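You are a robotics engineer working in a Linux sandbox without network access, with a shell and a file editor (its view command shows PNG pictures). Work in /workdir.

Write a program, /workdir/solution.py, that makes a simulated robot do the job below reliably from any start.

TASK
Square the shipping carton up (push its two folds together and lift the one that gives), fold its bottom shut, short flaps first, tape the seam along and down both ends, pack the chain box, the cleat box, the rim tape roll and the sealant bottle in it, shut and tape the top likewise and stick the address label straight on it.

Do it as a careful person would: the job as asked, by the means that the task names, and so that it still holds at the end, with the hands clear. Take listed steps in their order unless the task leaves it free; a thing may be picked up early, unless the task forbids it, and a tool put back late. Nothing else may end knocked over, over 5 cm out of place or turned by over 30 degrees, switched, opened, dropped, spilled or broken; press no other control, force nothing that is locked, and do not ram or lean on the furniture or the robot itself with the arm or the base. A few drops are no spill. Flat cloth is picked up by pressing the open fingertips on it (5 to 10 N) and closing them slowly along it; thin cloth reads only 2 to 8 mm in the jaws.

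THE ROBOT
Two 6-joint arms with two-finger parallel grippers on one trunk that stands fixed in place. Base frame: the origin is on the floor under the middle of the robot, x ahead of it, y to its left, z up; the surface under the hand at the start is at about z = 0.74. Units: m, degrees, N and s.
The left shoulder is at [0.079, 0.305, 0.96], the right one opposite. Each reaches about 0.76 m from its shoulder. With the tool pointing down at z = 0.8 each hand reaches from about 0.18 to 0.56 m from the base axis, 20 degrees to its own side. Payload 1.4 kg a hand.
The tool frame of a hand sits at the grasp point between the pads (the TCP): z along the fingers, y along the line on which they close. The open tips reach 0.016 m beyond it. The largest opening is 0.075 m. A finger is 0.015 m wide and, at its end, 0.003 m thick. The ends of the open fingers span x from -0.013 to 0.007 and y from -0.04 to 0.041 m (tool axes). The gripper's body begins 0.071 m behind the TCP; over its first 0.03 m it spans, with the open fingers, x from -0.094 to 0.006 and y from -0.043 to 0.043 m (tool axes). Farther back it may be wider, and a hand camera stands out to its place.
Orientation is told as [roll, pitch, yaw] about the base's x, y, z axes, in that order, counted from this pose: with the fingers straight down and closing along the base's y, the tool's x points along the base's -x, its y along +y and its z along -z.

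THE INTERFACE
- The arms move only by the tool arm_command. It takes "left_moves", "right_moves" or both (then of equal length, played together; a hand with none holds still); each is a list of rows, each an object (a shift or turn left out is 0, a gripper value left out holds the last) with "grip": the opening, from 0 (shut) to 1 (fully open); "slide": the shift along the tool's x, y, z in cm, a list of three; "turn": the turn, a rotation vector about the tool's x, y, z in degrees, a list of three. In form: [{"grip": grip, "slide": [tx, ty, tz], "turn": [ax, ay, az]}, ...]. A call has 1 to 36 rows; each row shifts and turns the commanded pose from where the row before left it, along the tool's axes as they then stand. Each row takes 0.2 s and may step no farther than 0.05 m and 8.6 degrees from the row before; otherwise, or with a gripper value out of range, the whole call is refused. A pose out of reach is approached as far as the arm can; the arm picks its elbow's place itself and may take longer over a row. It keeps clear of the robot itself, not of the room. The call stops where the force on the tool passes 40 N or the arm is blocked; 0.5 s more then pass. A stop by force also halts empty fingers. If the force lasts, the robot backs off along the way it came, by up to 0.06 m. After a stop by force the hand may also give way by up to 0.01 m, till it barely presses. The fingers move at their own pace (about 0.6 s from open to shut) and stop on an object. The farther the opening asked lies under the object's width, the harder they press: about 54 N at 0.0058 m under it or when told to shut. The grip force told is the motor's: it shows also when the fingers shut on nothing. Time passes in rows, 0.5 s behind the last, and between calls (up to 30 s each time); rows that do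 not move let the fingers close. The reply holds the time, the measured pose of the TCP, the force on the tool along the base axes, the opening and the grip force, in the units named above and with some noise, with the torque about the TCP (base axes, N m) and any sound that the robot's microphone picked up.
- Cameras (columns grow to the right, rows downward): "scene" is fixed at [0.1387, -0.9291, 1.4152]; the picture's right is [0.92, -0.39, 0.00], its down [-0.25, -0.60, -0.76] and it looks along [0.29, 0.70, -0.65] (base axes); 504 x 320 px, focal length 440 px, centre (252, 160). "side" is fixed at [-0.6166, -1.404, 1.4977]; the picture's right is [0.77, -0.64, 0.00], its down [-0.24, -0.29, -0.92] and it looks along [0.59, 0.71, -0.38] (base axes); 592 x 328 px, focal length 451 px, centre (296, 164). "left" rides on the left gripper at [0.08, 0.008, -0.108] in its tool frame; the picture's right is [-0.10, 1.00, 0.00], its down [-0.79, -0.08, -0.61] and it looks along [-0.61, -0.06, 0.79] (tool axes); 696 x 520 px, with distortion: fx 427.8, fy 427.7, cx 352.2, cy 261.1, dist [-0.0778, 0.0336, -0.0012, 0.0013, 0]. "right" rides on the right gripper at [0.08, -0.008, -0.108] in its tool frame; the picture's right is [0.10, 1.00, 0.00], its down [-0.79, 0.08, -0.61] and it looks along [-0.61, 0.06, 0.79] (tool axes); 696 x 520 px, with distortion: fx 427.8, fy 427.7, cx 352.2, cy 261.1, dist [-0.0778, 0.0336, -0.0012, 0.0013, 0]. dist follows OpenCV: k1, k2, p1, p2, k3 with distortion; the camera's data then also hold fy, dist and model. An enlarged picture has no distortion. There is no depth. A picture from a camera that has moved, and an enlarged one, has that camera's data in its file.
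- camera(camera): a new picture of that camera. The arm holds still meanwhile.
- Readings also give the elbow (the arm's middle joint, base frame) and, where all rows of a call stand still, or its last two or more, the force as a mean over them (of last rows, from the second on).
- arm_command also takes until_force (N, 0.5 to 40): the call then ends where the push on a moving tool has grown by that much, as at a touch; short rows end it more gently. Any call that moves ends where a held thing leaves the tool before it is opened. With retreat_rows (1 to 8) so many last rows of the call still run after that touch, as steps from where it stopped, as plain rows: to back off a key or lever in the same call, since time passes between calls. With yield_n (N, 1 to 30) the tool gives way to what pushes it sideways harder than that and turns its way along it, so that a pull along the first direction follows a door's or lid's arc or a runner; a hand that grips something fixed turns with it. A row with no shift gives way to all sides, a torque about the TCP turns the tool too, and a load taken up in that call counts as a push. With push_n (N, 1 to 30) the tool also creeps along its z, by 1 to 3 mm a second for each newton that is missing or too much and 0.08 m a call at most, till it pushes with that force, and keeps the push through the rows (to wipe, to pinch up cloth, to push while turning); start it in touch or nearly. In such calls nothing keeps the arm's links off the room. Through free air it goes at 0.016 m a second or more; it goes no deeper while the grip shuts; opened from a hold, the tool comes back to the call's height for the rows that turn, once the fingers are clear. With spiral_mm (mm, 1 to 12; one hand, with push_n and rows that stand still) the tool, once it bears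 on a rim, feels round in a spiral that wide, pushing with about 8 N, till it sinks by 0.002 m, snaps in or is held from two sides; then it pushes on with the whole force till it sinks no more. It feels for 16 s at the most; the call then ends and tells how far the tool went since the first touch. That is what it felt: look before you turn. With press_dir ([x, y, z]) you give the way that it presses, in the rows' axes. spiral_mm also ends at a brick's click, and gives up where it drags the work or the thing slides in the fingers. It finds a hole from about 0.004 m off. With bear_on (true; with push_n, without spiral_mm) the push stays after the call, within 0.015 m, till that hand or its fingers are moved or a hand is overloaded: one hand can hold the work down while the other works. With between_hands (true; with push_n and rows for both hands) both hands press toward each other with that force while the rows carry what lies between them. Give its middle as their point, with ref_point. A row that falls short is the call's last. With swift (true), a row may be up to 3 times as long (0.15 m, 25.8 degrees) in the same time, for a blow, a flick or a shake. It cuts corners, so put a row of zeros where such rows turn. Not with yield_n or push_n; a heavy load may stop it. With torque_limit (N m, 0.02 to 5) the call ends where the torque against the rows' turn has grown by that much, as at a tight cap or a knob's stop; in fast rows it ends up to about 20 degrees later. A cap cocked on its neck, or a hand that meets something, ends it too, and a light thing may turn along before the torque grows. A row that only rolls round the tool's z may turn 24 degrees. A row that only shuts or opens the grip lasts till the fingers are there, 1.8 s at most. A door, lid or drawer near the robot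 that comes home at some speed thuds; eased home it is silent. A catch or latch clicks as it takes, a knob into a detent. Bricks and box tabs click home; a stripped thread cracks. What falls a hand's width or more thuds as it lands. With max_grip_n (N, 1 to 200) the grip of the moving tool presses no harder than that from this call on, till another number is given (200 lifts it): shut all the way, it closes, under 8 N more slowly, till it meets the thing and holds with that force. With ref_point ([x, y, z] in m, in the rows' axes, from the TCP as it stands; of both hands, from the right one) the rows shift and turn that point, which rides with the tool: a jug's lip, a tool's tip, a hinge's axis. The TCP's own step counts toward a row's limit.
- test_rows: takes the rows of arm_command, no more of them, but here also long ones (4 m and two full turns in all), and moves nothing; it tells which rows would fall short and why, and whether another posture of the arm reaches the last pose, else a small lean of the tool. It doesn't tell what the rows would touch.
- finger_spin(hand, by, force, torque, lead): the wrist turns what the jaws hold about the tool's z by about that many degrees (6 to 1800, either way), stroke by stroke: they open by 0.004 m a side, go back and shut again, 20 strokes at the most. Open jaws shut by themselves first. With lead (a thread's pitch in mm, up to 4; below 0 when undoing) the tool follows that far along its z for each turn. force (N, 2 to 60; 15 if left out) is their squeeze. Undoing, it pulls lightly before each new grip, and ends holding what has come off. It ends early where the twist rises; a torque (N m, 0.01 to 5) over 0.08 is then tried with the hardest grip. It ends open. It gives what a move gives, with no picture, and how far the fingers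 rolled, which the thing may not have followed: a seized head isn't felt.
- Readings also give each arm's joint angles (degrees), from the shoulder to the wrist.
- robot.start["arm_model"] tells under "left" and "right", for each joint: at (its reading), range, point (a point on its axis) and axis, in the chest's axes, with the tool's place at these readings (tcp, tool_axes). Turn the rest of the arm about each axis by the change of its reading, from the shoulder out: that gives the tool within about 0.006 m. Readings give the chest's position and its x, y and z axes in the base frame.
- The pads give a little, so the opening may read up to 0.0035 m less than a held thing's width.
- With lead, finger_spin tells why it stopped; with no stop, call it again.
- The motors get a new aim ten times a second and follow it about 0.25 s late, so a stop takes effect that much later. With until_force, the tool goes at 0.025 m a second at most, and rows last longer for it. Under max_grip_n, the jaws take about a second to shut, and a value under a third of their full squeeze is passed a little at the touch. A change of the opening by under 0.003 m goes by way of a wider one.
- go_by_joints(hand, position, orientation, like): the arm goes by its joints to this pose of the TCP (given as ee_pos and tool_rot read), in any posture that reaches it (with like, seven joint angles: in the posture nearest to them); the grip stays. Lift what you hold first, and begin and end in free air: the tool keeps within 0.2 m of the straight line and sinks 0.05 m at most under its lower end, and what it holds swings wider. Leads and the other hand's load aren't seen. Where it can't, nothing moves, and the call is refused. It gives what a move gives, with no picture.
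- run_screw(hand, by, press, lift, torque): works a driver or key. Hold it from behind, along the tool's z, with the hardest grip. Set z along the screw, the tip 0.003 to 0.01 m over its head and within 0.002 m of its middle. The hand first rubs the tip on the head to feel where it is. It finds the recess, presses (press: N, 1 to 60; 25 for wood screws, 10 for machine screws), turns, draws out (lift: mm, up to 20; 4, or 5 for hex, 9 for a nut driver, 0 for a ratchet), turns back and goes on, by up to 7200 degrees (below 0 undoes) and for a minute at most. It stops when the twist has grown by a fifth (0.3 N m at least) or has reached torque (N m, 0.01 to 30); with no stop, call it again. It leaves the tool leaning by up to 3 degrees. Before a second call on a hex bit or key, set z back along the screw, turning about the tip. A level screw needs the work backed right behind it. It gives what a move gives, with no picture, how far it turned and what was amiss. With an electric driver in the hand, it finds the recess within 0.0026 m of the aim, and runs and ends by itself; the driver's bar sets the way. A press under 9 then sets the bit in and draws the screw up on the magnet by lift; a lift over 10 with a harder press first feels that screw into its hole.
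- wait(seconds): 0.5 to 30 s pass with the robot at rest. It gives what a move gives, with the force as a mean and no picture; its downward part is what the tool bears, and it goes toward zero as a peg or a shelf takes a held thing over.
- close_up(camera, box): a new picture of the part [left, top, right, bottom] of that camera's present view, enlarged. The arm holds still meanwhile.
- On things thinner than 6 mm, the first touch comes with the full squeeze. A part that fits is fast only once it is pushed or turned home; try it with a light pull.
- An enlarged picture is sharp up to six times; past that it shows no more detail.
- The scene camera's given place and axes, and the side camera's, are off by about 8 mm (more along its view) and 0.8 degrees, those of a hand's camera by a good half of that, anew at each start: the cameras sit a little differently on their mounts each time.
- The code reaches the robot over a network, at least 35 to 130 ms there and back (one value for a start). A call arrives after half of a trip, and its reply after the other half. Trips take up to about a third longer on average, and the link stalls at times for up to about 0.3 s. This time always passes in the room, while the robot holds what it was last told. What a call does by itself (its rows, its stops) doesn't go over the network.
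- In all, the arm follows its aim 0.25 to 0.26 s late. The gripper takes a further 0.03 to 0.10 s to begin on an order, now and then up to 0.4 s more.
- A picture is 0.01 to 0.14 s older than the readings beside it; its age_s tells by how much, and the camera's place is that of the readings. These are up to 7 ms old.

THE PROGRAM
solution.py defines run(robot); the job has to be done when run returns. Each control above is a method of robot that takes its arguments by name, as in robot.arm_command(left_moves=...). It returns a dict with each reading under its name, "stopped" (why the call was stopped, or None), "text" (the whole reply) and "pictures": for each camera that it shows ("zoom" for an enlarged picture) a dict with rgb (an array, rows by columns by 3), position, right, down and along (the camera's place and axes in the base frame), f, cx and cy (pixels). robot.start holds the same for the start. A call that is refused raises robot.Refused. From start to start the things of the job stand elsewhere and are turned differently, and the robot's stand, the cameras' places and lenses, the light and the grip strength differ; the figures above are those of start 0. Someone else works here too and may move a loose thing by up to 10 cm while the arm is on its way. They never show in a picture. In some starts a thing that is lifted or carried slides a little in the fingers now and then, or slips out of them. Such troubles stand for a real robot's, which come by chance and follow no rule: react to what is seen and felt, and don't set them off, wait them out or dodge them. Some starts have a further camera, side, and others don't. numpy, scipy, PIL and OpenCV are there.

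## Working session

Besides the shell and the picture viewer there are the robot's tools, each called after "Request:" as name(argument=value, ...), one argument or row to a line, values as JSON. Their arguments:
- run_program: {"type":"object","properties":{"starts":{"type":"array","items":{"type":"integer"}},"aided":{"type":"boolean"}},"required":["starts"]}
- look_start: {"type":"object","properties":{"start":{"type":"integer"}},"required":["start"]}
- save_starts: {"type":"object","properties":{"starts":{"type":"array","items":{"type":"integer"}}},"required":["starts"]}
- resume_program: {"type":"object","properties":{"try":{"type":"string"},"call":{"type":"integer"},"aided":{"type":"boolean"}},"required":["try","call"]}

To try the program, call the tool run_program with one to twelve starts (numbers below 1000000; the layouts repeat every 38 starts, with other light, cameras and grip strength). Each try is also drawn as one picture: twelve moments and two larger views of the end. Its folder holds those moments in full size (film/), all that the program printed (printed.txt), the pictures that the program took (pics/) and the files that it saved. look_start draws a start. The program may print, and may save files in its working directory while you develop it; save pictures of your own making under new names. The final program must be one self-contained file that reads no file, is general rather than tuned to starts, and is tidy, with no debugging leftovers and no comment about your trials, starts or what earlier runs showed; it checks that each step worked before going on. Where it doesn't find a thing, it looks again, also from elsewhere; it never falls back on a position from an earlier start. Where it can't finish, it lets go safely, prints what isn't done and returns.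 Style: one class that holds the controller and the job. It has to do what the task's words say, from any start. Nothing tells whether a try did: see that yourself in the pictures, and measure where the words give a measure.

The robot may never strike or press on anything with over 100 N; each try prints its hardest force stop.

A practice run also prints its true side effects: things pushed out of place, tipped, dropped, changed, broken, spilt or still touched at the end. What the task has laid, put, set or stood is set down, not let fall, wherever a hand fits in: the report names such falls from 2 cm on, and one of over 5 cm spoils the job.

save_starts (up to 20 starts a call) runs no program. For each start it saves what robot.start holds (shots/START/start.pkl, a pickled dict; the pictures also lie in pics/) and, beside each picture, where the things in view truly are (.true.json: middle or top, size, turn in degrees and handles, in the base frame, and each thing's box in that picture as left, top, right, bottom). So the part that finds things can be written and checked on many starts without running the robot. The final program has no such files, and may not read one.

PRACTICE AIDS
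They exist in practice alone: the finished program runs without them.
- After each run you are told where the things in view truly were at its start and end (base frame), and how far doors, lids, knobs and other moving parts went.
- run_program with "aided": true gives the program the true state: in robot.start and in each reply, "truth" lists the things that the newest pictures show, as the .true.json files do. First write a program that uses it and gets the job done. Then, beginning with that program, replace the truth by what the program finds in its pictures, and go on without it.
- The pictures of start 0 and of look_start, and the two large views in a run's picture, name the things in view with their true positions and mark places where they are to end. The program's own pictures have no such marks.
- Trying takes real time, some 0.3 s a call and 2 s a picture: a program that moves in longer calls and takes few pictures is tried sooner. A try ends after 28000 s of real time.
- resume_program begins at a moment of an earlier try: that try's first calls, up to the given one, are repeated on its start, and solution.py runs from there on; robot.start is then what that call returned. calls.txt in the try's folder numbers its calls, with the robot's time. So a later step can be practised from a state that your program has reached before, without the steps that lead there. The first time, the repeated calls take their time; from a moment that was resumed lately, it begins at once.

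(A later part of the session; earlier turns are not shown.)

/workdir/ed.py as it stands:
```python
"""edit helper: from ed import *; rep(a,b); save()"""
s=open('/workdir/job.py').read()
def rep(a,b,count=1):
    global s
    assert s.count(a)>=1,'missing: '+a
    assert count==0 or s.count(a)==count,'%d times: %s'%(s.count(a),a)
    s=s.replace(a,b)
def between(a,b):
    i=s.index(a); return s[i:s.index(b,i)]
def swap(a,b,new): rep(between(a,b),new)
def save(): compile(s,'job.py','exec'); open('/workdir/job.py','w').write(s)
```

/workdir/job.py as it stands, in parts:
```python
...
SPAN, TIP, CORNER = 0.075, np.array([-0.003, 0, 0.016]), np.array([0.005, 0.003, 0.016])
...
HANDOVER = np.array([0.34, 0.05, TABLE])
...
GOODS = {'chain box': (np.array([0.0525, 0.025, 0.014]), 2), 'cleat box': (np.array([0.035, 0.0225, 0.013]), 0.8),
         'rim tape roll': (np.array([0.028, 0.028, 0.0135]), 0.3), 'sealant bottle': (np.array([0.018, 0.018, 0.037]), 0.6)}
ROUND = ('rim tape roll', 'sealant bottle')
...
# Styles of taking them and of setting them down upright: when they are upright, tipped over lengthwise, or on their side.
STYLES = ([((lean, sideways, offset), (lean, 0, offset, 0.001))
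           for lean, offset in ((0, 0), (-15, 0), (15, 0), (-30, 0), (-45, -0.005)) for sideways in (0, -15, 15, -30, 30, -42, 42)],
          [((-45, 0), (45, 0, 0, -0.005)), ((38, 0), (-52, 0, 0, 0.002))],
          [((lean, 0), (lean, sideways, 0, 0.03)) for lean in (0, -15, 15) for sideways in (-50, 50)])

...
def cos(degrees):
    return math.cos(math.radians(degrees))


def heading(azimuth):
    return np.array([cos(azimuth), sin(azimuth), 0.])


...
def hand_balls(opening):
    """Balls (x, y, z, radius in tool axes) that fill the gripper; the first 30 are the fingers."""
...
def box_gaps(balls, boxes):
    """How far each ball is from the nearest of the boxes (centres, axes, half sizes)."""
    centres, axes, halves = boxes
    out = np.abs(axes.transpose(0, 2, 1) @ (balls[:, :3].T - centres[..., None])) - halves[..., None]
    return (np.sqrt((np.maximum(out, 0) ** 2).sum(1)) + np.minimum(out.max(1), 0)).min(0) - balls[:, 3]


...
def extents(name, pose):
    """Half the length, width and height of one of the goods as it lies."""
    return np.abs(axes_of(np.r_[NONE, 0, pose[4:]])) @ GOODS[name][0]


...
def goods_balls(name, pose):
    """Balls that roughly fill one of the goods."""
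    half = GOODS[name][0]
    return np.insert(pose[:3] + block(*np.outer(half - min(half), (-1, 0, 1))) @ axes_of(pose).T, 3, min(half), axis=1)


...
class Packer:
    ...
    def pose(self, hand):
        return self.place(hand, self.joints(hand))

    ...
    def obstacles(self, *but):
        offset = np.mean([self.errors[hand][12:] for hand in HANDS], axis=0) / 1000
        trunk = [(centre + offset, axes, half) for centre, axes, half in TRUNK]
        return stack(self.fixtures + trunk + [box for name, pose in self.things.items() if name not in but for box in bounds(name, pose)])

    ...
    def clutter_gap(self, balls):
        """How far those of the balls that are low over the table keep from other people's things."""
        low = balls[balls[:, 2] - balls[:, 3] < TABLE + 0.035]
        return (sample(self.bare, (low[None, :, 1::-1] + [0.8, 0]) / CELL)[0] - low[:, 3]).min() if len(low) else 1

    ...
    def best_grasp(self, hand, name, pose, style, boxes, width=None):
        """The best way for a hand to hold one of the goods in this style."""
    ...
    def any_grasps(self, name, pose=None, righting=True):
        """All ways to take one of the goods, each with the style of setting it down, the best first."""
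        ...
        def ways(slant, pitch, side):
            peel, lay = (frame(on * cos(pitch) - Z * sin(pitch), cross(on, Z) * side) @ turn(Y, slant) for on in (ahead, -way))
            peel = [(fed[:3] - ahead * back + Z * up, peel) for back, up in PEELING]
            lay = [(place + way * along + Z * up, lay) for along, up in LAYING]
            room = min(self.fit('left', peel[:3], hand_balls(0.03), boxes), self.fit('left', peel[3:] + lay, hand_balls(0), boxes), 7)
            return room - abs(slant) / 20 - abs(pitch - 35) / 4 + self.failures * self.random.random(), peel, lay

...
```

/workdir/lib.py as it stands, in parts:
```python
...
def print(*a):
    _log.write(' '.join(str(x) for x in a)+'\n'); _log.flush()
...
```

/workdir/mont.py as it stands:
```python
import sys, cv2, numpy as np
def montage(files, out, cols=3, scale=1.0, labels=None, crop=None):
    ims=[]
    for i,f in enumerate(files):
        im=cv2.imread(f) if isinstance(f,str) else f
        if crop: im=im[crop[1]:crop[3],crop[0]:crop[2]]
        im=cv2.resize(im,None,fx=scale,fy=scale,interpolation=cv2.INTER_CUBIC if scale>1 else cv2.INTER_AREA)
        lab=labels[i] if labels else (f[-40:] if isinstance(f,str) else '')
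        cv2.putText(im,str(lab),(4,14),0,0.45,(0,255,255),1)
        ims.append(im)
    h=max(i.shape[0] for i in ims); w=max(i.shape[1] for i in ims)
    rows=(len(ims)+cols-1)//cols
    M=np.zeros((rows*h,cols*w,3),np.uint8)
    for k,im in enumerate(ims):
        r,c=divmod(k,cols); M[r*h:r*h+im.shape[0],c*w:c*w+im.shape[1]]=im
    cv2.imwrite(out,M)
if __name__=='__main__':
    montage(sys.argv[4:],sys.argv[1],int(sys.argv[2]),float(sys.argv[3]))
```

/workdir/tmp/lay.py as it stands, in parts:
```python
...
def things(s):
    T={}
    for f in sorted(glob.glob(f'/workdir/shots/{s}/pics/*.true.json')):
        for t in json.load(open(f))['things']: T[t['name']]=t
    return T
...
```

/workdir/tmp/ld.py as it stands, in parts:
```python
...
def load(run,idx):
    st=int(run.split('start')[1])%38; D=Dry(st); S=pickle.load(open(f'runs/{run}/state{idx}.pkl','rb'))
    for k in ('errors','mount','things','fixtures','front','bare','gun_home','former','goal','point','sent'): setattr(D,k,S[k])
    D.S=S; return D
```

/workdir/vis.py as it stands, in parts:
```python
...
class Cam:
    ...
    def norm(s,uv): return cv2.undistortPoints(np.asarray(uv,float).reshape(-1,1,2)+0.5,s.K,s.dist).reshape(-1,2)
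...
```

```bash
cd /workdir && sed -n '1,/^== 1 /p' runs/079_start126/log.txt | cut -c1-250; sed -n '/^== 8/,$p' runs/079_start126/trace.txt | cut -c1-420 | head -70
```

```text
== 0 look over the table [call 0, t 0, real 0, cpu 1]
   [38] calib flat carton 23v 0.71/3088 u5.6 [411 -289 740] -83  err [-6 12 -2] 0.7
   [38] MISSED card 23v 0.53/1019 u0.3 [618 -240 742] -2  
   [44] found card 3v 0.66/285 u0.5 [622 -237 740] -2  
   [44] found tape gun 23v 0.68/881 u0.2 [456 -612 769] 11  err [-3 14 0] 0.8
   [44] MISSED address label 23v 0.29/226 u1.0 [477 159 815] -145  err [-1 9 0] -26.6
   [49] MISSED address label 3v 0.15/133 u1.9 [553 2 815] -97  err [75 -148 0] 20.5
   [51] MISSED address label 4v 0.52/162 u0.5 [464 153 816] -115  err [-14 3 1] 2.7
   [51] MISSED address label 2v 0.43/139 u0.8 [475 146 815] -117  err [-3 -4 0] 1.2
   [55] MISSED address label 7v 0.48/265 u0.5 [465 154 816] -116  err [-13 4 1] 2.2
   [57] MISSED address label 8v 0.49/297 u0.4 [465 155 816] -116  err [-13 5 1] 2.4
   [57] MISSED address label 4v 0.37/230 u0.5 [464 153 815] -115  err [-14 3 0] 3.2
   !! TROUBLE ['survey:1088', 'look_for:988']
   [57] at |l [554 189 986] e[1 1 3] a0 F[1 -1 0] w75 |r [52 -579 980] e[2 1 0] a0 F[0 0 0] w75
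        bB=0 rB=-0 ([417, -301, 742], -84.0, 0)
Trying to look over the table: the address label is not to be found
   [97] calib flat carton 23v 0.88/2986 u5.5 [417 -306 740] -84  err [0 -5 -2] -0.1
   [97] found card 23v 0.76/992 u0.3 [625 -259 742] -3  
   [97] found tape gun 23v 0.96/890 u0.2 [457 -629 769] 10  err [-2 -3 0] -0.1
   [97] found address label 23v 0.75/207 u0.5 [478 146 814] -118  err [0 -4 -1] -0.3
   [97] found chain box 23v 0.79/263 u0.4 [339 176 754] 93  err [5 -6 0] 0.5
   [97] found cleat box 23v 0.88/366 u0.2 [401 -28 753] 17  err [4 -6 0] -0.7
   [97] found rim tape roll 23v 0.95/192 u0.3 [540 -25 753] 0  err [1 -7 0] 0.0
   [97] found sealant bottle 23v 0.89/399 u0.3 [408 -141 776] 0  err [2 -6 -1] 0.0
   recalib [0, -5, 0] [-0.3, 0.4, -0.8, -4.6, -2.6, -0.9, -13.6, 3.0, -2.5] [-0.1, 0.6, 1.2, 1.5, -0.0, -1.1, 16.9, -1.7, 5.6]
    carton [0 0 -1] -0.1 card gun [-1 2 1] -0.1 label [4 2 -2] -0.6 chain [6 1 -1] 0.3 cleat [4 0 0] -0.3 roll [2 -1 -1] 0.0 bottle [3 0 -1] 0.0
   front 0.250
        bB=0 rB=-0 ([417, -301, 742], -84.0, 0)
== 1 make room [call 97, t 270, real 264, cpu 41]
== 8 pack the chain box [call 670, t 1566, real 1263, cpu 95]
   [676] found chain box 3v 1.00/104 u0.5 [339 179 753] 92  err [5 2 -1] -0.3
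   take left chain box [339, 179, 751] open 60 worth 2.9
   [678] take:667 |l [338 179 799] e[-2 0 -2] a0 F[0 0 2] w60
   [679] glance chain box 1v 0.96/100 u0.4 [339 180 753] 92  err [5 3 -1] -0.1
   [680] take:671 |l [339 179 770] e[0 -1 -2] a0 F[0 0 1] w60
   [681] take:672 |l [339 180 770] e[0 0 -2] a0 F[0 1 2] w60
   [682] take:672 |l [338 180 771] e[-1 0 -1] a0 F[0 1 3] w60
   [683] take:673 |l [340 180 754] e[1 0 3] a0 F[0 0 0] w60
   [685] take:684 |l [337 179 816] e[-2 -1 -6] a1 F[0 1 3] w52
   put left chain box [425, 40, 755]
   [686] put:695 |l [424 41 811] e[-1 1 -4] a1 F[0 0 1] w52
   [687] put:696 |l [425 41 810] e[0 1 -5] a1 F[0 0 2] w52
   [688] put:696 |l [425 39 814] e[0 -1 -1] a0 F[0 0 2] w52
   [689] put:698 |l [428 38 777] e[3 -2 7] a1 F[0 0 0] w52
   [690] put:701 |l [425 40 770] e[0 0 0] a0 F[0 0 1] w52
   [691] put:702 |l [424 40 759] e[-1 0 4] a0 F[0 0 -1] w52
   [692] put:704 |l [426 39 758] e[1 -1 3] a1 F[0 0 0] w60
   [693] put:705 |l [423 42 806] e[-2 2 -9] a1 F[0 0 3] w60
   [698] found chain box 3v 0.98/82 u0.4 [425 40 754] 330  err [8 4 0] -0.6
   take right chain box [425, 40, 758] open 68 worth 6.0
   [702] take:667 |r [427 40 804] e[3 1 -3] a1 F[-1 0 0] w68
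   [703] glance chain box 1v 0.09/93 u1.9 [428 43 754] 330  err [25 -36 0] -0.1
   !! TROUBLE ['pack:1548', 'take:668', 'glance:1021']
   [703] at |l [49 578 978] e[-1 -2 -2] a0 F[0 0 2] w74 |r [427 40 804] e[3 1 -3] a1 F[-1 0 0] w68
        bB=90 fB=90 lB=90 rB=90 fT=1 lT=0 lW=88 ([455, -98, 795], -48.0, 90)
Trying to pack the chain box: the chain box is not where it was
   [704] let_go:1880 |l [49 576 975] e[0 -2 -3] a0 F[0 0 2] w74 |r [430 40 800] e[2 0 -4] a1 F[-1 0 1] w68
   [705] back_off:1875 |r [417 46 833] e[3 -2 -9] a1 F[-1 1 2] w68
   [706] back_off:1875 |r [417 47 880] e[2 -1 -12] a1 F[-1 1 2] w68
   [715] found carton 4v 0.90/454 u0.4 [404 -157 741] 131 [-4 0 -2 -1 -2 2] err [3 0 -1] -0.6
   [720] found chain box 3v 0.89/91 u0.5 [409 84 753] 331  err [6 5 -1] 0.9
   take right chain box [409, 84, 749] open 60 worth -3.4
   [724] take:667 |r [414 82 797] e[5 -2 -2] a1 F[-1 0 1] w60
   [725] glance chain box 1v 0.81/95 u0.7 [409 81 753] 332  err [6 2 -1] 1.9
   [725] glance chain box 1v 0.64/90 u1.1 [416 92 753] 330  err [13 13 -1] -0.0
   [725] glance chain box 1v 0.95/97 u0.9 [408 79 753] 330  err [4 0 -1] 0.4
   [726] take:671 |r [419 87 789] e[11 7 19] a3 F[2 3 -5] w60
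   [727] take:672 |r [418 88 790] e[11 8 20] a3 F[2 4 -9] w60
   [728] take:672 |r [419 89 791] e[11 10 21] a3 F[3 6 -12] w60
   [729] take:672 |r [419 90 792] e[11 11 22] a3 F[4 7 -16] w60
   [730] take:673 |r [418 90 789] e[10 11 40] a3 F[9 13 -26] w59
   STOP t: 1706.2 | left_ee_pos: [0.0582, 0.5499, 1.0001] | left_tool_rot: [2.8, 4.9, 90.6] | left_wrist_force: [-0.7, -0.6, 0.4] | left_mean force: [0.08, -0.42, -0.19] | left_ft_torque: [0.01, 0.01, 0.01] | left_grip_width: 0.0745 | left_grasp_force: 0.0 | left_joint angles: [-89.0, 9.3, 0.0, 91.0, 84.6, 92.6, 1.6] | left_elbow: [0.0612, 0.3631, 1.2209] | right_ee_pos: [0.403, 0.0993, 0.8023] | right_tool_rot: [37.
   !! TROUBLE ['pack:1542', 'set_aside:1502', 'take:674', 'grip:572', 'act:533']
   [732] at |l [50 578 978] e[0 0 0] a0 F[0 0 0] w74 |r [421 89 780] e[0 0 0] a0 F[0 0 -1] w17
        bB=90 fB=90 lB=90 fT=1 lT=0 lW=88 ([455, -98, 795], -48.0, 90)
Trying to pack the chain box: the arms stopped: stopped in row 1 (right hand): the force on the tool passed its limit at 40 N (the readings are from after the stop); the commanded pose is now the measured one
   [733] let_go:1880 |l [50 575 978] e[0 -3 0] a1 F[0 0 0] w74 |r [416 90 778] e[-4 1 -2] a1 F[0 0 0] w17
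   [734] back_off:1875 |r [397 76 805] e[-4 0 -6] a1 F[0 -1 2] w17
   [735] back_off:1875 |r [396 74 852] e[-5 -2 -10] a2 F[0 -1 2] w17
   resync left None
   resync right None
   [747] found carton 4v 0.89/433 u0.3 [402 -157 741] 132 [-3 0 -2 1 0 3] err [3 1 -1] -0.8
   [752] found chain box 3v 0.95/113 u0.4 [415 91 753] 330  err [6 5 -1] 0.1
   take right chain box [415, 91, 754] open 68 worth -9.8
   [756] take:667 |r [413 92 807] e[-2 1 3] a0 F[1 0 -1] w68
   [757] glance chain box 1v 0.64/97 u0.5 [416 94 753] 331  err [6 8 -1] 0.9
   [757] glance chain box 1v 0.56/71 u0.9 [414 91 753] 329  err [5 4 -1] -0.5
   [758] take:671 |r [416 92 808] e[1 -2 33] a2 F[6 3 -9] w67
   [759] take:673 |r [416 94 809] e[0 -1 55] a4 F[10 5 -16] w67
   !! TROUBLE ['pack:1542', 'set_aside:1502', 'take:681']
   [760] at |l [51 580 978] e[1 0 -2] a0 F[0 0 1] w74 |r [431 123 818] e[15 29 64] a9 F[6 3 -14]
        fB=90 lB=90 fT=1 lT=0 lW=88 ([453, -99, 795], -47.0, 90)
Trying to pack the chain box: the chain box is not in the jaws as it should be
   [761] let_go:1880 |l [52 580 978] e[1 0 0] a0 F[0 0 0] w74 |r [429 122 815] e[-1 -1 -3] a1 F[0 0 0]
   [762] back_off:1875 |r [412 116 851] e[0 0 -2] a0 F[0 0 0]
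   [763] back_off:1875 |r [411 114 898] e[0 -2 -5] a1 F[-1 0 1]
   [772] found carton 4v 0.91/419 u0.4 [402 -157 741] 132 [-3 0 -2 1 -1 3] err [3 1 -1] -0.6
   [777] found chain box 3v 0.92/104 u0.4 [415 91 753] 330  err [6 5 -1] 0.4
   take right chain box [415, 91, 757] open 68 worth -8.3
```

```bash
cd /workdir && sed -n 1415,1555p job.py; sed -n '/^def bounds/,/^def stack/p' job.py
```

```text
    def hold(name, pose, yaw, lean, sideways, offset=0., rise=0.):
        """Pose of the fingertips that hold one of the goods from above, by offset beyond its middle and by rise higher than usual."""
        height = 2 * extents(name, pose)[2]
        usual = height / 2 + 0.008 if name in ROUND and pose[4] else GOODS[name][0][2]
        depth = min(usual, height - 0.01) + 0.01 * (abs(sin(sideways)) - max(sin(lean), 0)) - rise
        return np.r_[pose[:2], TABLE + height - depth] + heading(yaw) * offset, tool(yaw, lean, sideways, 0)

    def best_grasp(self, hand, name, pose, style, boxes, width=None):
        """The best way for a hand to hold one of the goods in this style."""
        options, width = [], width or 2 * extents(name, pose)[1]
        yaws = range(0, 360, 15) if name in ROUND and not pose[4] else [pose[3], pose[3] + 180]
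        if name == 'sealant bottle' and pose[4] and abs(style[0]) > 35:
            yaws = [yaws[style[0] > 0]]
        for play in (0.018, 0.01):
            body = hand_balls(width + play)
            for yaw in yaws:
                at, axes = self.hold(name, pose, yaw, *style)
                room = self.fit(hand, [(at + Z * up, axes) for up in (0, 0.02, 0.04, 0.07)], body, boxes)
                if room > -50:
                    room = min(room, 1000 * self.clutter_gap(self.balls(hand, self.solve(hand, at, axes)[0], body)) + 3)
                options.append((min(room, 6) + 200 * (play - 0.018), width + play, at, axes))
        worth, opening, at, axes = max(options, key=lambda option: option[0])
        balls = goods_balls(name, pose)
        return SimpleNamespace(hand=hand, name=name, worth=worth, pose=(at, axes), home=None, way=-Z * 0.05, width=width, opening=opening,
                               play=0.009, squeeze=25, cargo=np.c_[TIP + (balls[:, :3] - at) @ axes, balls[:, 3]],
                               load=(GOODS[name][1], TIP + (pose[:3] - at) @ axes))

    def packing_grasp(self, name, pose, boxes):
        return self.best_grasp('right', name, pose, PACKING[name][2], boxes, PACKING[name][3])

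    def any_grasps(self, name, pose=None, righting=True):
        """All ways to take one of the goods, each with the style of setting it down, the best first."""
        pose, boxes, ways = self.things[name] if pose is None else pose, self.obstacles(name), []
        for hand, (taking, putting) in itertools.product(HANDS, STYLES[righting * (bool(pose[4]) + 2 * bool(pose[5]))]):
            grasp = self.best_grasp(hand, name, pose, taking, boxes)
            grasp.worth -= (righting * (not pose[4]) * max(abs(taking[0]) / 40, abs(taking[0]) / 8 - 3) + abs(taking[1]) / 10
                            + self.failures * self.random.normal(0, 0.4))
            ways.append((grasp, putting))
        return sorted(ways, key=lambda way: -way[0].worth)

    def free_places(self, name, like, yaws, zones, worth):
        """The poses, tilted like this one, in which one of the goods has room outside the zones, with their worth, the best first."""
        others, places = [part[1:] for part in self.obstacles(name)], []
        for x, y, yaw in block(np.arange(self.front + 0.035, 0.6, 0.02), np.arange(-0.4 if zones else -0.14, 0.5, 0.02), yaws):
            pose = np.r_[x, y, like[2], yaw, like[4:]]
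            balls = goods_balls(name, pose)
            room = min(box_gaps(balls, others).min(), self.clutter_gap(balls))
            if room > 0.012 and balls[:, 0].min() > self.front + 0.005 and (not zones or box_gaps(balls, stack(zones)).min() > 0.008):
                places.append((200 * min(room, 0.04) + worth(pose), pose))
        return sorted(places, key=lambda place: -place[0])

    def turn_round(self, name):
        """Lays one of the goods that has tipped over so that a hand can right it; tells whether that could be done."""
        lying, boxes = self.things[name], self.obstacles(name)
        grasps = [grasp for grasp, _ in self.any_grasps(name, righting=False)[:8] if grasp.worth > -2]
        for _, pose in self.free_places(name, lying, range(0, 360, 30), [], lambda pose: 20 * min(pose[0] - self.front, 0.1)):
            turned = turn(Z, pose[3] - lying[3])
            for grasp in grasps:
                point, axes = pose[:3] + turned @ (grasp.pose[0] - lying[:3]) + Z * 0.001, turned @ grasp.pose[1]
                if self.fit(grasp.hand, [(point + Z * up, axes) for up in (0, 0.03, 0.06)], hand_balls(grasp.opening), boxes) > 4:
                    if self.any_grasps(name, pose)[0][0].worth < 3:
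                        break
                    self.take(grasp)
                    self.put(grasp.hand, point, axes)
                    self.find_lost()
                    return True
        return False

    def set_aside(self, name, zones, worth):
        """Moves one of the goods to the free place outside the zones that is worth most, and sets it upright there, or at least
        comes a step nearer to that; tells whether that could be done."""
        boxes, tipped = self.obstacles(name), self.things[name][4:].any()
        places = self.free_places(name, postures(name, self.things[name])[0], [0] if name in ROUND else range(0, 180, 30), zones, worth)
        ways, tried, awkward = self.any_grasps(name), set(), tipped or np.linalg.norm(self.things[name][:2]) > 0.6
        for grasp, style in ways:
            if (grasp.hand, style) in tried or grasp.worth < np.clip(ways[0][0].worth - 2, -2 if tipped else -15, 0):
                continue
            tried.add((grasp.hand, style))
            best = -np.inf, None
            for merit, pose in places:
                if merit + 4 > best[0]:
                    there = self.best_grasp(grasp.hand, name, pose, style, boxes)
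                    if there.worth > 0 and not zones:
                        there.worth = min(there.worth, max(self.packing_grasp(name, pose, boxes).worth, 0.1 * awkward))
                    if there.worth > 0:
                        best = max(best, (merit + there.worth, there.pose), key=lambda option: option[0])
            if best[1]:
                self.take(grasp)
                self.put(grasp.hand, *best[1])
                self.find_lost()
                return True
        return tipped and self.turn_round(name)

    def clear(self):
        """Moves the goods that lie where the carton is to be worked on, and tells how far the carton is to be slid first."""
        def zones(name):
            height = 2 * GOODS[name][0][2]
            return [(SPOT, turn(Z, SEAM), np.array([0.185, 0.15, 0.3])),
                    (flat[:3] + heading(flat[3]) * (GABLE + by) / 2, axes_of(flat), np.array([0.21 + height + abs(by) / 2, 0.108 + height, 0.3]))]

        flat = self.things['flat carton']
        by = self.best_shift(flat) if flat[6] <= 7 else 0
        for _ in range(2 * len(GOODS)):
            names = [name for name in GOODS if box_gaps(goods_balls(name, self.things[name]), stack(zones(name))).min() < 0]
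            if not names:
                return by
            name = max(names, key=lambda name: self.any_grasps(name)[0][0].worth)
            start = self.look_for(name)
            if not self.set_aside(name, zones(name), lambda pose: 30 * min(np.linalg.norm(pose[:2] - HANDOVER[:2]), 0.12)
                                  - 10 * np.linalg.norm(pose[:2] - start[:2])):
                break
        raise Trouble('the table cannot be cleared')

    def pack(self, name):
        """Brings one of the goods to where the right hand can take it, and puts it into the carton."""
        def nearness(pose):
            return -10 * np.linalg.norm(pose[:2] - HANDOVER[:2])

        (along, across, height), (turned, *lean), _, _ = PACKING[name]
        if name in self.things:
            self.ready()
            self.look_for(name)
        for _ in range(6):
            if name not in self.things:
                return
            grasp = self.packing_grasp(name, self.things[name], self.obstacles(name))
            if grasp.worth < -1 or self.things[name][4:].any():
                if not self.set_aside(name, [], nearness):
                    other = max(set(GOODS) & set(self.things) - {name} or {name}, key=lambda other: nearness(self.things[other]))
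                    self.look_for(other)
                    self.set_aside(other, [(HANDOVER, np.eye(3), np.array([0.14, 0.11, 0.3]))], nearness)
                continue
            top, seam = self.carton
            self.take(grasp)
            self.put('right', np.r_[top[:2], TABLE + height] + heading(seam) * along + heading(seam - 90) * across,
                     tool(seam + turned, *lean, 0), 0.22 - height + extents(name, grasp.lying)[2], 0.012 + 0.006 * self.failures)
            self.find_lost()
        raise Trouble(f'the {name} does not get into the carton')

    # ---- the tape gun ----

def bounds(name, pose):
    """Boxes (centre, axes, half sizes) that enclose a thing's parts."""
    boxes = []
    if name == 'carton':
        top = pose[6] + WALL
        for angle, out, width in zip(pose[9:], (X * LONG, -X * LONG, -Y * SHORT, Y * SHORT), (SHORT, SHORT, LONG, LONG)):
            along = Z * cos(angle) - unit(out) * sin(angle)
            boxes += [(out + Z * top / 2, frame(Z, out), np.array([BOARD, width, top / 2])),
                      (out + Z * top + along * FLAP / 2, frame(along, unit(out) + Z), np.array([BOARD, width, FLAP / 2]))]
    elif name == 'tape gun':
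        boxes = [(np.array([0.036, 0.01, 0]), turn(Z, angle), np.array([0.055, 0.023, 0.028])) for angle in range(0, 180, 45)]
        boxes += [(np.array([x, y, 0]), np.eye(3), np.array(half)) for x, y, *half in ((-0.08, -0.017, 0.075, 0.011, 0.018), (0.11, -0.03, 0.045, 0.035, 0.029))]
    else:
        parts = sum(SHAPES[name][1](*pose[6:]), [])
        boxes = [((part.max(0) + part.min(0)) / 2, np.eye(3), np.ptp(part, axis=0) / 2)
                 for part in (parts if len(parts) < 4 else [np.vstack(parts)])]
    axes = axes_of(pose)
    return [(pose[:3] + axes @ centre, axes @ own, half) for centre, own, half in boxes]


def stack(boxes):
```

```bash
cd /workdir && ls runs/079_start151 runs/079_start151/pics | tail -30; grep -n '' runs/079_start151/calls.txt | sed -n '836,846p' | cut -c1-300; cat tmp/lab.py | head -30
```

```text
971_zoom.json
971_zoom.png
972_zoom.json
972_zoom.png
974_left.json
974_left.png
977_left.json
977_left.png
978_zoom.json
978_zoom.png
979_zoom.json
979_zoom.png
981_left.json
981_left.png
987_right.json
987_right.png
988_zoom.json
988_zoom.png
989_zoom.json
989_zoom.png
992_right.json
992_right.png
994_right.json
994_right.png
995_zoom.json
995_zoom.png
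996_zoom.json
996_zoom.png
998_right.json
998_right.png
836:836 1799.4 s arm_command
837:837 1799.5 s camera
838:838 1801.0 s arm_command
839:839 1802.2 s arm_command
840:840 1803.1 s arm_command
841:841 1804.7 s wait
842:842 1805.5 s arm_command
843:843 1806.6 s arm_command
844:844 1808.0 s arm_command
845:845 1815.8 s arm_command
846:846 1817.1 s arm_command
from dry import *
def pinch(way, pitch, side, slant):
    return frame(way * cos(pitch) - Z * sin(pitch), cross(way, Z) * side) @ turn(Y, slant)
for st in (0,4,7,8,9,16,17,19,21,24,25,27,28,29,31,35):
    D=Dry(st); D.survey(); del D.things['flat carton']
    for g in GOODS: del D.things[g]
    out=[]
    for d in ([0,0,0],[.015,.015,0]):
        D.things['carton']=np.r_[SPOT+d,SEAM,0,0,0,0,0,90,90,90,90]; fed=D.things['address label']; top,seam=D.carton
        ahead,way=heading(fed[3]+90),heading(seam); place=top+Z*.0015+heading(seam-90)*.037
        body=D.body('left',.03); b1,b2=[p[:-1] for p in D.obstacles()] if 0 else stack(D.fixtures+TRUNK+bounds('carton',D.things['carton'])+bounds('address label',fed)[1:]),D.obstacles('address label','carton'); res=[]
        for slant,pitch,side in itertools.product(range(-45,46,9),range(28,57,7),(1,-1)):
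            peel=[(fed[:3]-ahead*b+Z*u,pinch(ahead,pitch,side,slant)) for b,u in PEELING]; lay=[(place+way*a+Z*u,pinch(-way,pitch,side,slant)) for a,u in LAYING]
            w=min(D.fit('left',peel[:3],body,b1),D.fit('left',peel[3:]+lay,body[30:],b1)); res.append((min(w,8)-abs(slant)/20-abs(pitch-35)/4,w,slant,pitch,side))
        out.append('%.0f %d/%d/%d'%max(res,key=lambda r:r[0])[1:])
    print(st,np.round(fed[[0,1,3]],2),*out,sep=' | ')
```

```bash
cd /workdir && python3 mont.py tmp/m.png 2 0.9 runs/079_start151/pics/837_left.png runs/079_start129/pics/955_left.png && for r in runs/078_start* runs/079_start*; do echo -n "$r "; grep -A8 'stick_label:.* w30' $r/trace.txt | grep 'stick_label' | sed -n '3,4p' | sed 's/ *\[[0-9]*\] stick_label:[0-9]* |l//' | tr '\n' '|'; grep -h 'glance address' $r/log.txt | head -1 | sed 's/.*\(\[.*\] .* err.*\)/\1/' ; echo; done | grep -v '^$' | cut -c1-220; sed -n '/^def label_shape/,/^$/p;/address label.: /p' job.py; grep -n "address label" job.py | head
```

```text
    'address label': ('white', lambda: ([LABEL], [block((-0.06, 0.06), (-0.034, 0.084), (-0.075, 0))])),
                   'address label': ([0.55, flat[1] + 0.3, TABLE + 0.075, -90, 0, 0], 0.22, 60),
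303:    'address label': ('white', lambda: ([LABEL], [block((-0.06, 0.06), (-0.034, 0.084), (-0.075, 0))])),
1084:                   'address label': ([0.55, flat[1] + 0.3, TABLE + 0.075, -90, 0, 0], 0.22, 60),
1805:        fed = self.look_for('address label', swing=60)
1809:        boxes = stack([*zip(*self.obstacles('address label')), bounds('address label', fed)[1]])
1812:        shifted = self.glance('address label', 'left')[ WARN:0@0.013] global loadsave.cpp:275 findDecoder imread_('runs/079_start151/pics/837_left.png'): can't open/read file: check file path/integrity
Traceback (most recent call last):
  File "/workdir/mont.py", line 18, in <module>
    montage(sys.argv[4:],sys.argv[1],int(sys.argv[2]),float(sys.argv[3]))
    ~~~~~~~^^^^^^^^^^^^^^^^^^^^^^^^^^^^^^^^^^^^^^^^^^^^^^^^^^^^^^^^^^^^^^
  File "/workdir/mont.py", line 7, in montage
    im=cv2.resize(im,None,fx=scale,fy=scale,interpolation=cv2.INTER_CUBIC if scale>1 else cv2.INTER_AREA)
cv2.error: OpenCV(4.12.0) /io/opencv/modules/imgproc/src/resize.cpp:4208: error: (-215:Assertion failed) !ssize.empty() in function 'resize'
```

View /workdir/tmp/m.png

```text
The path /workdir/tmp/m.png does not exist. Please provide a valid path.
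```

```bash
cd /workdir && ls runs/079_start151/pics | grep -E '^8[34]' | grep png | tr '\n' ' '; ls runs/079_start129/pics | grep -E '^9[456]' | grep png | tr '\n' ' '; echo; for r in runs/078_start* runs/079_start*; do echo -n "${r:5} "; grep -A8 'stick_label:.* w30' $r/trace.txt | grep 'stick_label' | sed -n '3,4p' | sed 's/ *\[[0-9]*\] stick_label:[0-9]* |l//' | tr '\n' '|'; grep -h 'glance address' $r/log.txt | head -1 | sed 's/.*u[0-9.]* //' ; echo; done | grep -v '^$' | cut -c1-220
```

```text
078_start100 
078_start101 
078_start102  [528 211 812] e[-1 1 -1] a0 F[1 0 -1] w30| [544 211 813] e[1 1 0] a0 F[1 0 -1] w30|
078_start103  [647 3 813] e[0 -1 2] a1 F[1 0 -1] w30| [647 3 813] e[0 -1 2] a1 F[2 0 -1] w30|
078_start104  [453 75 814] e[0 -1 1] a0 F[3 0 -2] w30| [468 77 814] e[0 -1 1] a0 F[3 0 -2] w30|
078_start105  [648 57 813] e[1 -1 -1] a0 F[-1 0 0] w30| [660 66 815] e[1 0 2] a0 F[0 0 0] w30|
078_start106 
078_start108  [516 149 813] e[2 0 0] a1 F[-1 0 0] w30| [528 154 814] e[0 0 1] a1 F[-1 0 0] w30|
078_start119  [466 200 812] e[-1 -1 -1] a0 F[-1 1 1] w30| [481 195 813] e[0 1 0] a1 F[0 0 0] w30|
078_start94  [579 79 812] e[1 2 -2] a1 F[-3 1 2] w30| [579 78 811] e[1 2 -2] a1 F[-4 1 3] w30|
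078_start95  [593 8 815] e[1 1 2] a0 F[1 0 -1] w30| [592 6 814] e[1 -1 0] a0 F[1 0 -1] w30|
078_start97  [531 54 812] e[0 -2 0] a1 F[2 0 -1] w30| [533 57 812] e[1 0 0] a1 F[1 0 0] w30|
079_start114  [465 91 815] e[-1 0 1] a0 F[3 -2 -3] w30| [480 87 814] e[0 1 0] a0 F[3 -2 -3] w30|[519 71 814] -111  err [-2 1 -1] -0.2
079_start118  [509 -15 814] e[0 -1 2] a0 F[0 0 -1] w30| [488 -13 899] e[-1 0 -3] a0 F[-1 1 1]|[551 -18 813] -94  err [-3 -1 -2] -0.1
079_start126 
079_start128  [530 155 810] e[1 1 -2] a0 F[-5 2 4] w30| [529 154 810] e[1 0 -2] a1 F[-6 2 5] w30|[585 156 812] -89  err [-1 0 -3] -0.6
079_start129  [645 112 815] e[2 1 1] a0 F[-1 0 0] w30|   !! TROUBLE ['label:1852', 'stick_label:1819', 'grip:572', 'act:533']|[686 114 813] -87  err [-4 2 -2] 0.1
079_start130 [637 79 813] -63  err [-1 -2 -2] -0.5
079_start137  [474 156 815] e[2 -1 1] a0 F[-2 1 1] w30| [472 157 811] e[0 0 -2] a0 F[-3 1 2] w30|[529 157 813] -90  err [-2 -1 -2] -0.2
079_start147  [409 169 814] e[1 0 0] a1 F[-1 1 1] w30| [424 167 813] e[0 0 0] a1 F[-1 0 0] w30|[465 158 813] -101  err [0 -1 -2] -0.5
079_start148  [432 139 813] e[-2 -2 0] a0 F[5 1 -2] w30| [435 141 813] e[1 1 1] a1 F[3 0 -1] w30|[490 144 813] -87  err [0 2 -2] 0.2
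079_start149  [564 44 813] e[-1 0 1] a0 F[2 0 -1] w30| [579 46 814] e[0 -1 1] a1 F[1 0 -1] w30|[620 56 813] -78  err [-1 1 -2] 0.6
079_start150  [541 211 815] e[0 1 1] a0 F[1 0 -1] w30| [520 211 898] e[-1 1 -6] a1 F[-3 1 2]|[583 210 814] -90  err [-4 -1 -1] -0.2
079_start151  [539 112 812] e[0 1 -1] a0 F[0 0 0] w30|   !! TROUBLE ['label:1852', 'stick_label:1819', 'grip:572', 'act:533']|[581 111 813] -90  err [2 1 -2] -0.2
```

```bash
cd /workdir && ls runs/079_start151/pics | grep png | sort -n | tail -130 | head -70 | tr '\n' ' '; ls runs/079_start151/film; grep -n 'LABEL =' job.py
```

```text
600_left.png 601_zoom.png 602_zoom.png 604_left.png 618_left.png 619_zoom.png 620_zoom.png 626_right.png 644_right.png 646_left.png 648_right.png 649_zoom.png 650_zoom.png 655_left.png 656_zoom.png 657_zoom.png 662_right.png 681_right.png 683_left.png 687_right.png 688_zoom.png 689_zoom.png 695_left.png 696_right.png 697_zoom.png 698_zoom.png 717_left.png 720_right.png 721_zoom.png 722_zoom.png 730_left.png 731_right.png 732_zoom.png 733_zoom.png 751_left.png 754_right.png 755_zoom.png 756_zoom.png 762_left.png 763_right.png 764_zoom.png 765_zoom.png 782_left.png 785_right.png 786_zoom.png 787_zoom.png 791_right.png 792_zoom.png 793_zoom.png 795_right.png 808_left.png 861_left.png 864_right.png 865_zoom.png 866_zoom.png 870_right.png 874_left.png 875_zoom.png 876_zoom.png 880_right.png 881_zoom.png 882_zoom.png 884_left.png 886_right.png 887_zoom.png 888_zoom.png 892_left.png 893_zoom.png 894_zoom.png 897_left.png 00_0s.png
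01_59s.png
02_106s.png
03_206s.png
04_299s.png
05_491s.png
06_687s.png
07_1001s.png
08_1172s.png
09_1444s.png
10_1699s.png
11_2059s.png
294:LABEL = block((-0.038, 0.038), (-0.057, 0.057), [0])
```

```bash
cd /workdir && sed -n '/^def frame/,/^def blend/p;/^def hand_balls/,/^def arm_balls/p;/^def extents/,/^def pixels/p' job.py; cat tmp/ld.py; grep -h ' take ' runs/07[789]_start*/log.txt | grep -v gun | awk '{print $NF}' | sort -n | head -30 | tr '\n' ' '
```

```text
def frame(z, x):
    z = unit(z)
    x = unit(x - z * np.dot(x, z))
    return np.array([x, cross(z, x), z]).T


def tool(bearing, along, across, camera):
    """Tool axes: the fingers lean along a bearing and to the right of it; the camera's side is turned from it."""
    lean = heading(bearing) * along + heading(bearing - 90) * across
    return spin(cross(lean, Z)) @ frame(-Z, heading(bearing + camera))


def proud(axes, way):
    """How far the corners of the shut fingertips stand out beyond their middle, along a way."""
    return np.abs(way @ axes) @ [0.008, 0.003, 0]


def blend(table, key):
def hand_balls(opening):
    """Balls (x, y, z, radius in tool axes) that fill the gripper; the first 30 are the fingers."""
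    balls = []
    for s in (1, -1):
        y = s * opening / 2
        balls += [np.linspace([0.001, y + s * 0.005, -0.004, 0.004], [-0.006, y + s * 0.012, -0.065, 0.012], 5),
                  np.linspace([-0.03, y + s * 0.005, 0, 0.004], [-0.088, y + s * 0.012, -0.055, 0.012], 6),
                  [[-0.04, y + s * 0.012, -0.05, 0.012]], [[x, y + s * 0.002, z, 0.002] for x, z in ((0.003, 0.014), (-0.009, 0.014), (-0.017, 0.008))]]
    balls += [np.linspace([-0.012, y, -0.075, 0.016], [-0.083, y, -0.075, 0.016], 4) for y in (-0.03, 0, 0.03)]
    balls += [np.linspace([-0.046, 0, -0.11, 0.031], [-0.046, 0, -0.18, 0.031], 3), [[-0.085, 0, -0.098, 0.016]],
              np.linspace([0, 0, -0.124, 0.007], [0.06, 0, -0.124, 0.007], 4), [[0.085, 0, -0.121, 0.02]]]
    return np.vstack(balls)


def arm_balls(hand, q, held):
def extents(name, pose):
    """Half the length, width and height of one of the goods as it lies."""
    return np.abs(axes_of(np.r_[NONE, 0, pose[4:]])) @ GOODS[name][0]


def postures(name, pose):
    """The poses in which one of the goods may lie at a place."""
    return [np.r_[pose[:2], TABLE + GOODS[name][0][up], pose[3], tilts]
            for up, tilts in ((2, (0, 0)), (0, (90, 0)), (1, (0, 90)))[:3 - (name in ROUND)]]


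def goods_balls(name, pose):
    """Balls that roughly fill one of the goods."""
    half = GOODS[name][0]
    return np.insert(pose[:3] + block(*np.outer(half - min(half), (-1, 0, 1))) @ axes_of(pose).T, 3, min(half), axis=1)


def pixels(view, place, points):
from dry import *
def load(run,idx):
    st=int(run.split('start')[1])%38; D=Dry(st); S=pickle.load(open(f'runs/{run}/state{idx}.pkl','rb'))
    for k in ('errors','mount','things','fixtures','front','bare','gun_home','former','goal','point','sent'): setattr(D,k,S[k])
    D.S=S; return D
-66.5 -65.5 -63.8 -9.8 -8.3 -6.9 -4.7 -3.4 0.4 0.6 0.8 1.3 1.4 2.4 2.7 2.8 2.9 3.2 3.3 3.4 3.4 3.4 3.8 3.8 3.8 3.8 3.8 3.8 3.8 3.8 
```

```bash
cd /workdir && cat > e1.py <<'EOF'
from ed import *
rep("""STYLES = ([((lean, sideways, offset), (lean, 0, offset, 0.001))
           for lean, offset in ((0, 0), (-15, 0), (15, 0), (-30, 0), (-45, -0.005)) for sideways in (0, -15, 15, -30, 30, -42, 42)],
""","""STYLES = ([((lean, sideways, offset), (lean, 0, offset, 0.001))
           for lean, offset in ((0, 0), (-15, 0), (15, 0), (-30, 0), (-45, -0.005), (0, 0.024), (0, -0.024), (0, 0.04), (0, -0.04))
           for sideways in (0, -15, 15, -30, 30, -42, 42)],
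""")
rep("""            body = hand_balls(width + play)
            for yaw in yaws:""","""            opening = min((width + play) / cos(style[1]), SPAN)
            body, play = hand_balls(opening), opening * cos(style[1]) - width
            for yaw in yaws:""")
rep("options.append((min(room, 6) + 200 * (play - 0.018), width + play, at, axes))",
    "options.append((min(room, 6) + 200 * (play - 0.018) + 1000 * min(play - 0.008, 0), opening, at, axes))")
rep("""            grasp = self.best_grasp(hand, name, pose, taking, boxes)
            grasp.worth -= (righting * (not pose[4]) * max(abs(taking[0]) / 40, abs(taking[0]) / 8 - 3) + abs(taking[1]) / 10
                            + self.failures * self.random.normal(0, 0.4))
            ways.append((grasp, putting))
""","""            if abs(taking[2]) < (0.01 if name in ROUND else extents(name, pose)[0] - 0.01):
                grasp = self.best_grasp(hand, name, pose, taking, boxes)
                grasp.worth -= (righting * (not pose[4]) * max(abs(taking[0]) / 40, abs(taking[0]) / 8 - 3) + abs(taking[1]) / 10
                                + 70 * abs(taking[2]) + self.failures * self.random.normal(0, 0.4))
                ways.append((grasp, putting))
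""")
rep("""          [((-45, 0), (45, 0, 0, -0.005)), ((38, 0), (-52, 0, 0, 0.002))],
          [((lean, 0), (lean, sideways, 0, 0.03))""","""          [((-45, 0, 0), (45, 0, 0, -0.005)), ((38, 0, 0), (-52, 0, 0, 0.002))],
          [((lean, 0, 0), (lean, sideways, 0, 0.03))""")
rep("play=0.009, squeeze=25, cargo","play=0.009, squeeze=25 + 400 * abs(style[2]), cargo")
save()
EOF
python3 e1.py && cat > tmp/ga.py <<'EOF'
from ld import *
run,idx=sys.argv[1],int(sys.argv[2]); D=load(run,idx); rng=np.random.default_rng(1)
def desc(g): 
    A=g.pose[1]; return '%s w%.1f open%.0f tilt%.0f side%.0f off%.0f'%(g.hand[0],g.worth,g.opening*1000,np.degrees(np.arccos(-A[2,2])),np.degrees(np.arcsin(A[2,1])),1000*np.linalg.norm((g.pose[0]-D.things[g.name][:3])[:2]))
if run=='079_start126':
    keep=D.things['chain box']
    for p in ([.409,.084,.754,331,0,0],[.415,.091,.754,330,0,0]):
        D.things['chain box']=np.array(p); t=time.time(); print([desc(g) for g,_ in D.any_grasps('chain box')[:4]],time.time()-t)
    D.things['chain box']=keep
for name in GOODS:
    if name not in D.things: continue
    keep=D.things[name]; out=[]; n=0
    while n<25:
        base=HANDOVER if n%2 else keep[:3]
        p=keep.copy(); p[:2]=base[:2]+rng.uniform(.04,.1)*heading(rng.uniform(0,360))[:2]; p[3]=0 if name in ROUND else rng.uniform(0,180)
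        balls=goods_balls(name,p); room=min(box_gaps(balls,[x[1:] for x in D.obstacles(name)]).min(),D.clutter_gap(balls))
        if room<.003 or balls[:,0].min()<D.front: continue
        n+=1
        if room>.03: continue
        D.things[name]=p; w=D.any_grasps(name)[0][0]
        out.append('%.0f:%.0f'%(room*1000,w.worth)+('(%.2f %.2f)'%tuple(p[:2]) if w.worth<0 else ''))
    D.things[name]=keep; print(name,' '.join(out),flush=True)
EOF
(./py tmp/ga.py 079_start126 8 > tmp/o1.txt 2>&1 & ./py tmp/ga.py 079_start147 8 > tmp/o2.txt 2>&1; wait; cat tmp/o1.txt tmp/o2.txt)
```

```text
['r w3.2 open68 tilt0 side0 off40', 'r w2.8 open70 tilt15 side-15 off24', 'r w1.7 open70 tilt15 side-15 off40', 'r w0.5 open60 tilt0 side0 off24'] 0.30103015899658203
['r w2.2 open70 tilt15 side-15 off24', 'r w1.7 open70 tilt15 side-15 off40', 'r w-1.5 open68 tilt0 side0 off40', 'r w-4.9 open68 tilt0 side0 off24'] 0.30618762969970703
chain box 10:5 12:6 12:6 8:-1(0.39 0.10) 5:6 23:6 6:1 8:3 11:5 25:4 8:6 7:2 13:6 14:5 8:6 26:6 9:-2(0.41 0.17) 12:6 11:6 12:3 18:4 27:6 14:1 9:6
cleat box 18:6 16:6 10:6 20:-3(0.41 0.02) 23:6 28:6 25:5 10:6 26:6 16:4 16:5 20:5
rim tape roll 17:6 13:6 5:6 10:4 24:3 8:3 5:3 17:6 6:3 26:5 23:6 20:-3(0.60 0.08) 26:6 18:6
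sealant bottle 4:6 27:6 18:6 6:6 4:6 17:6 11:6 4:6 15:6 9:6 10:6 25:4 13:6 16:6 20:6 9:6 28:6 9:6 24:6 18:6
chain box 5:6 5:6 10:5 20:4 25:5 10:6 13:3 20:4 11:4 18:3 13:5 24:6 3:3 16:6 7:3 4:6 12:3 11:3 23:6 15:6 15:5 26:5 27:5
cleat box 27:6 19:5 18:5 18:2 9:3 26:6 6:1 23:4 26:6 26:6
rim tape roll 12:6 10:5 19:4 5:6 5:3 24:6 27:6 14:6 30:6 20:6 15:6 5:4 19:6 21:6 25:6
sealant bottle 14:6 13:6 10:6 7:4 5:6 4:4 21:2 18:6 12:6 13:6 4:4 13:6 13:3 9:6 22:6 21:6
```

```bash
cd /workdir && grep -h 'calib flat' runs/07[4789]_start*/log.txt | sed 's/.*v \(0\.[0-9]*\).*/\1/' | sort -n | tr '\n' ' '; echo; grep ' take .*worth -[0-9][0-9]' runs/07[789]_start*/log.txt | cut -c1-150; sed -n '/^    def adjust/,/^    def picture/p' job.py
```

```text
0.71 0.88 0.92 0.93 0.93 0.94 0.94 0.94 0.95 0.95 0.95 0.95 0.96 0.96 0.96 0.96 0.96 0.96 0.97 0.97 0.97 0.97 0.97 0.97 0.97 0.97 0.97 0.97 0.97 0.97 0.97 0.98 0.98 0.98 0.98 0.98 0.98 0.98 0.98 0.98 0.98 0.98 0.98 0.98 0.99 0.99 0.99 0.99 0.99 
runs/077_start67/log.txt:   take right rim tape roll [685, -39, 751] open 74 worth -66.5
runs/077_start67/log.txt:   take right rim tape roll [685, -40, 751] open 74 worth -65.5
runs/077_start67/log.txt:   take right rim tape roll [684, -40, 751] open 74 worth -63.8
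    def adjust(self, fits, cameras=()):
        """Fits the poses of things, and the models of these cameras, to the outlines seen; notes how sure and how good each fit is."""
        def misses(values):
            *poses, rest = np.split(values, ends)
            errors = dict(zip(cameras, rest.reshape(-1, 15)))
            places = {key: self.camera_place(view, errors[view.camera]) for key, view in views.items() if view.camera in errors}
            shapes = [solids(fit.name, pose)[0] for fit, pose in zip(fits, poses)]
            return [np.concatenate([NONE[:0], *(((pixels(s.view, places.get(id(s.view), s.place), s.mix @ corners) - s.at) * s.normals).sum(1)
                                                / s.noise for s in fit.sights if len(s.at))]) for fit, corners in zip(fits, shapes)]

        views, ends = {id(s.view): s.view for fit in fits for s in fit.sights}, np.cumsum([len(fit.pose) for fit in fits])
        values = np.concatenate([fit.pose for fit in fits] + [self.errors[camera] for camera in cameras])
        usual = np.concatenate([fit.guess for fit in fits] + [np.zeros(15 * len(cameras))])
        spread = np.concatenate([fit.doubt for fit in fits] + [ARM_DOUBT if camera in HANDS else FIXED_DOUBT for camera in cameras])
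        units = np.diag(spread)[spread > 0]
        for lenience in (30, 8, 3, 1.5) if cameras and len(fits) == 1 else (3, 1.5):
            miss = np.concatenate(misses(values))
            slopes = np.array([np.concatenate(misses(values + 0.001 * u)) - miss for u in units]) / 0.001
            weights = 0.25 / (1 + (miss / lenience) ** 2) ** 2
            spreads = np.linalg.inv(slopes * weights @ slopes.T + np.eye(len(units)))
            values = values - spreads @ (slopes @ (weights * miss) + (values - usual)[spread > 0] / spread[spread > 0]) @ units
        self.errors.update(zip(cameras, values[ends[-1]:].reshape(-1, 15)))
        for fit, pose, unsure, miss in zip(fits, np.split(values, ends), np.split(np.diag(units.T @ spreads @ units) ** 0.5, ends), misses(values)):
            fit.pose, fit.unsure, fit.visible = pose, max(unsure[:2]), sum(s.visible for s in fit.sights)
            fit.share = (np.abs(miss) < 3).sum() / max(fit.visible, 12)

    def look_again(self, fit, views, reach):
        boxes = self.obstacles(fit.name) if fit.name != 'fingers' else None
        fit.sights = [self.sight(fit.name, fit.pose, view, reach, boxes) for view in views]

    def refine(self, name, guess, doubt, views, reaches=(0.012, 0.006, 0.004)):
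        fit = SimpleNamespace(name=name, pose=guess, guess=guess, doubt=doubt)
        for reach in reaches:
            self.look_again(fit, views, reach)
            self.adjust([fit])
        return fit

    def find_fingers(self, hand, picture):
        """Works out from where its own fingers show how a hand's camera sits on its mount."""
        view = self.view_of(hand, picture)
        view.joints, view.free[:round(len(view.free) * 0.74)] = None, 255
        fit = self.refine('fingers', np.r_[np.zeros(6), self.opening(hand)], np.r_[[0.005] * 3, np.zeros(4)], [view],
                          (0.015, 0.012, 0.006, 0.003, 0.002, 0.001))
        self.mount[hand] = -fit.pose[:3]

    def calibrate(self, pose, views):
        """Works out from views of the flat carton how the arms and cameras differ from what they tell."""
        flat = SimpleNamespace(name='flat carton', pose=pose, guess=pose, doubt=np.array([0.05, 0.05, 0, 10, 0, 0, 0]), sights=[])
        for view in views:
            own = self.search(flat.name, pose, [view], 0.06, range(-10, 11, 2))
            own = self.refine(flat.name, own, np.array([0.02, 0.02, 0.01, 3, 3, 3, 0]), [view], (0.02, 0.012, 0.006, 0.003))
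            flat.sights += own.sights * bool(own.share > 0.55)
        self.adjust([flat], tuple(self.errors))
        self.look_again(flat, views, 0.005)
        self.adjust([flat], tuple(self.errors))
        return flat

    def recalibrate(self, views):
        """Makes the models of the arms and cameras agree on all things in these views."""
        fits = [SimpleNamespace(name=name, pose=pose, guess=pose, doubt=doubt_of(name, pose)) for name, pose in self.things.items()]
        for reach in (0.008, 0.005, 0.004):
            for fit in fits:
                self.look_again(fit, views, reach)
            self.adjust(fits, tuple(self.errors))
        self.things = {fit.name: fit.pose for fit in fits}
        self.goal = {hand: (*self.pose(hand), NONE) for hand in HANDS}

    # ---- looking for things ----

    def picture(self, hand):
```

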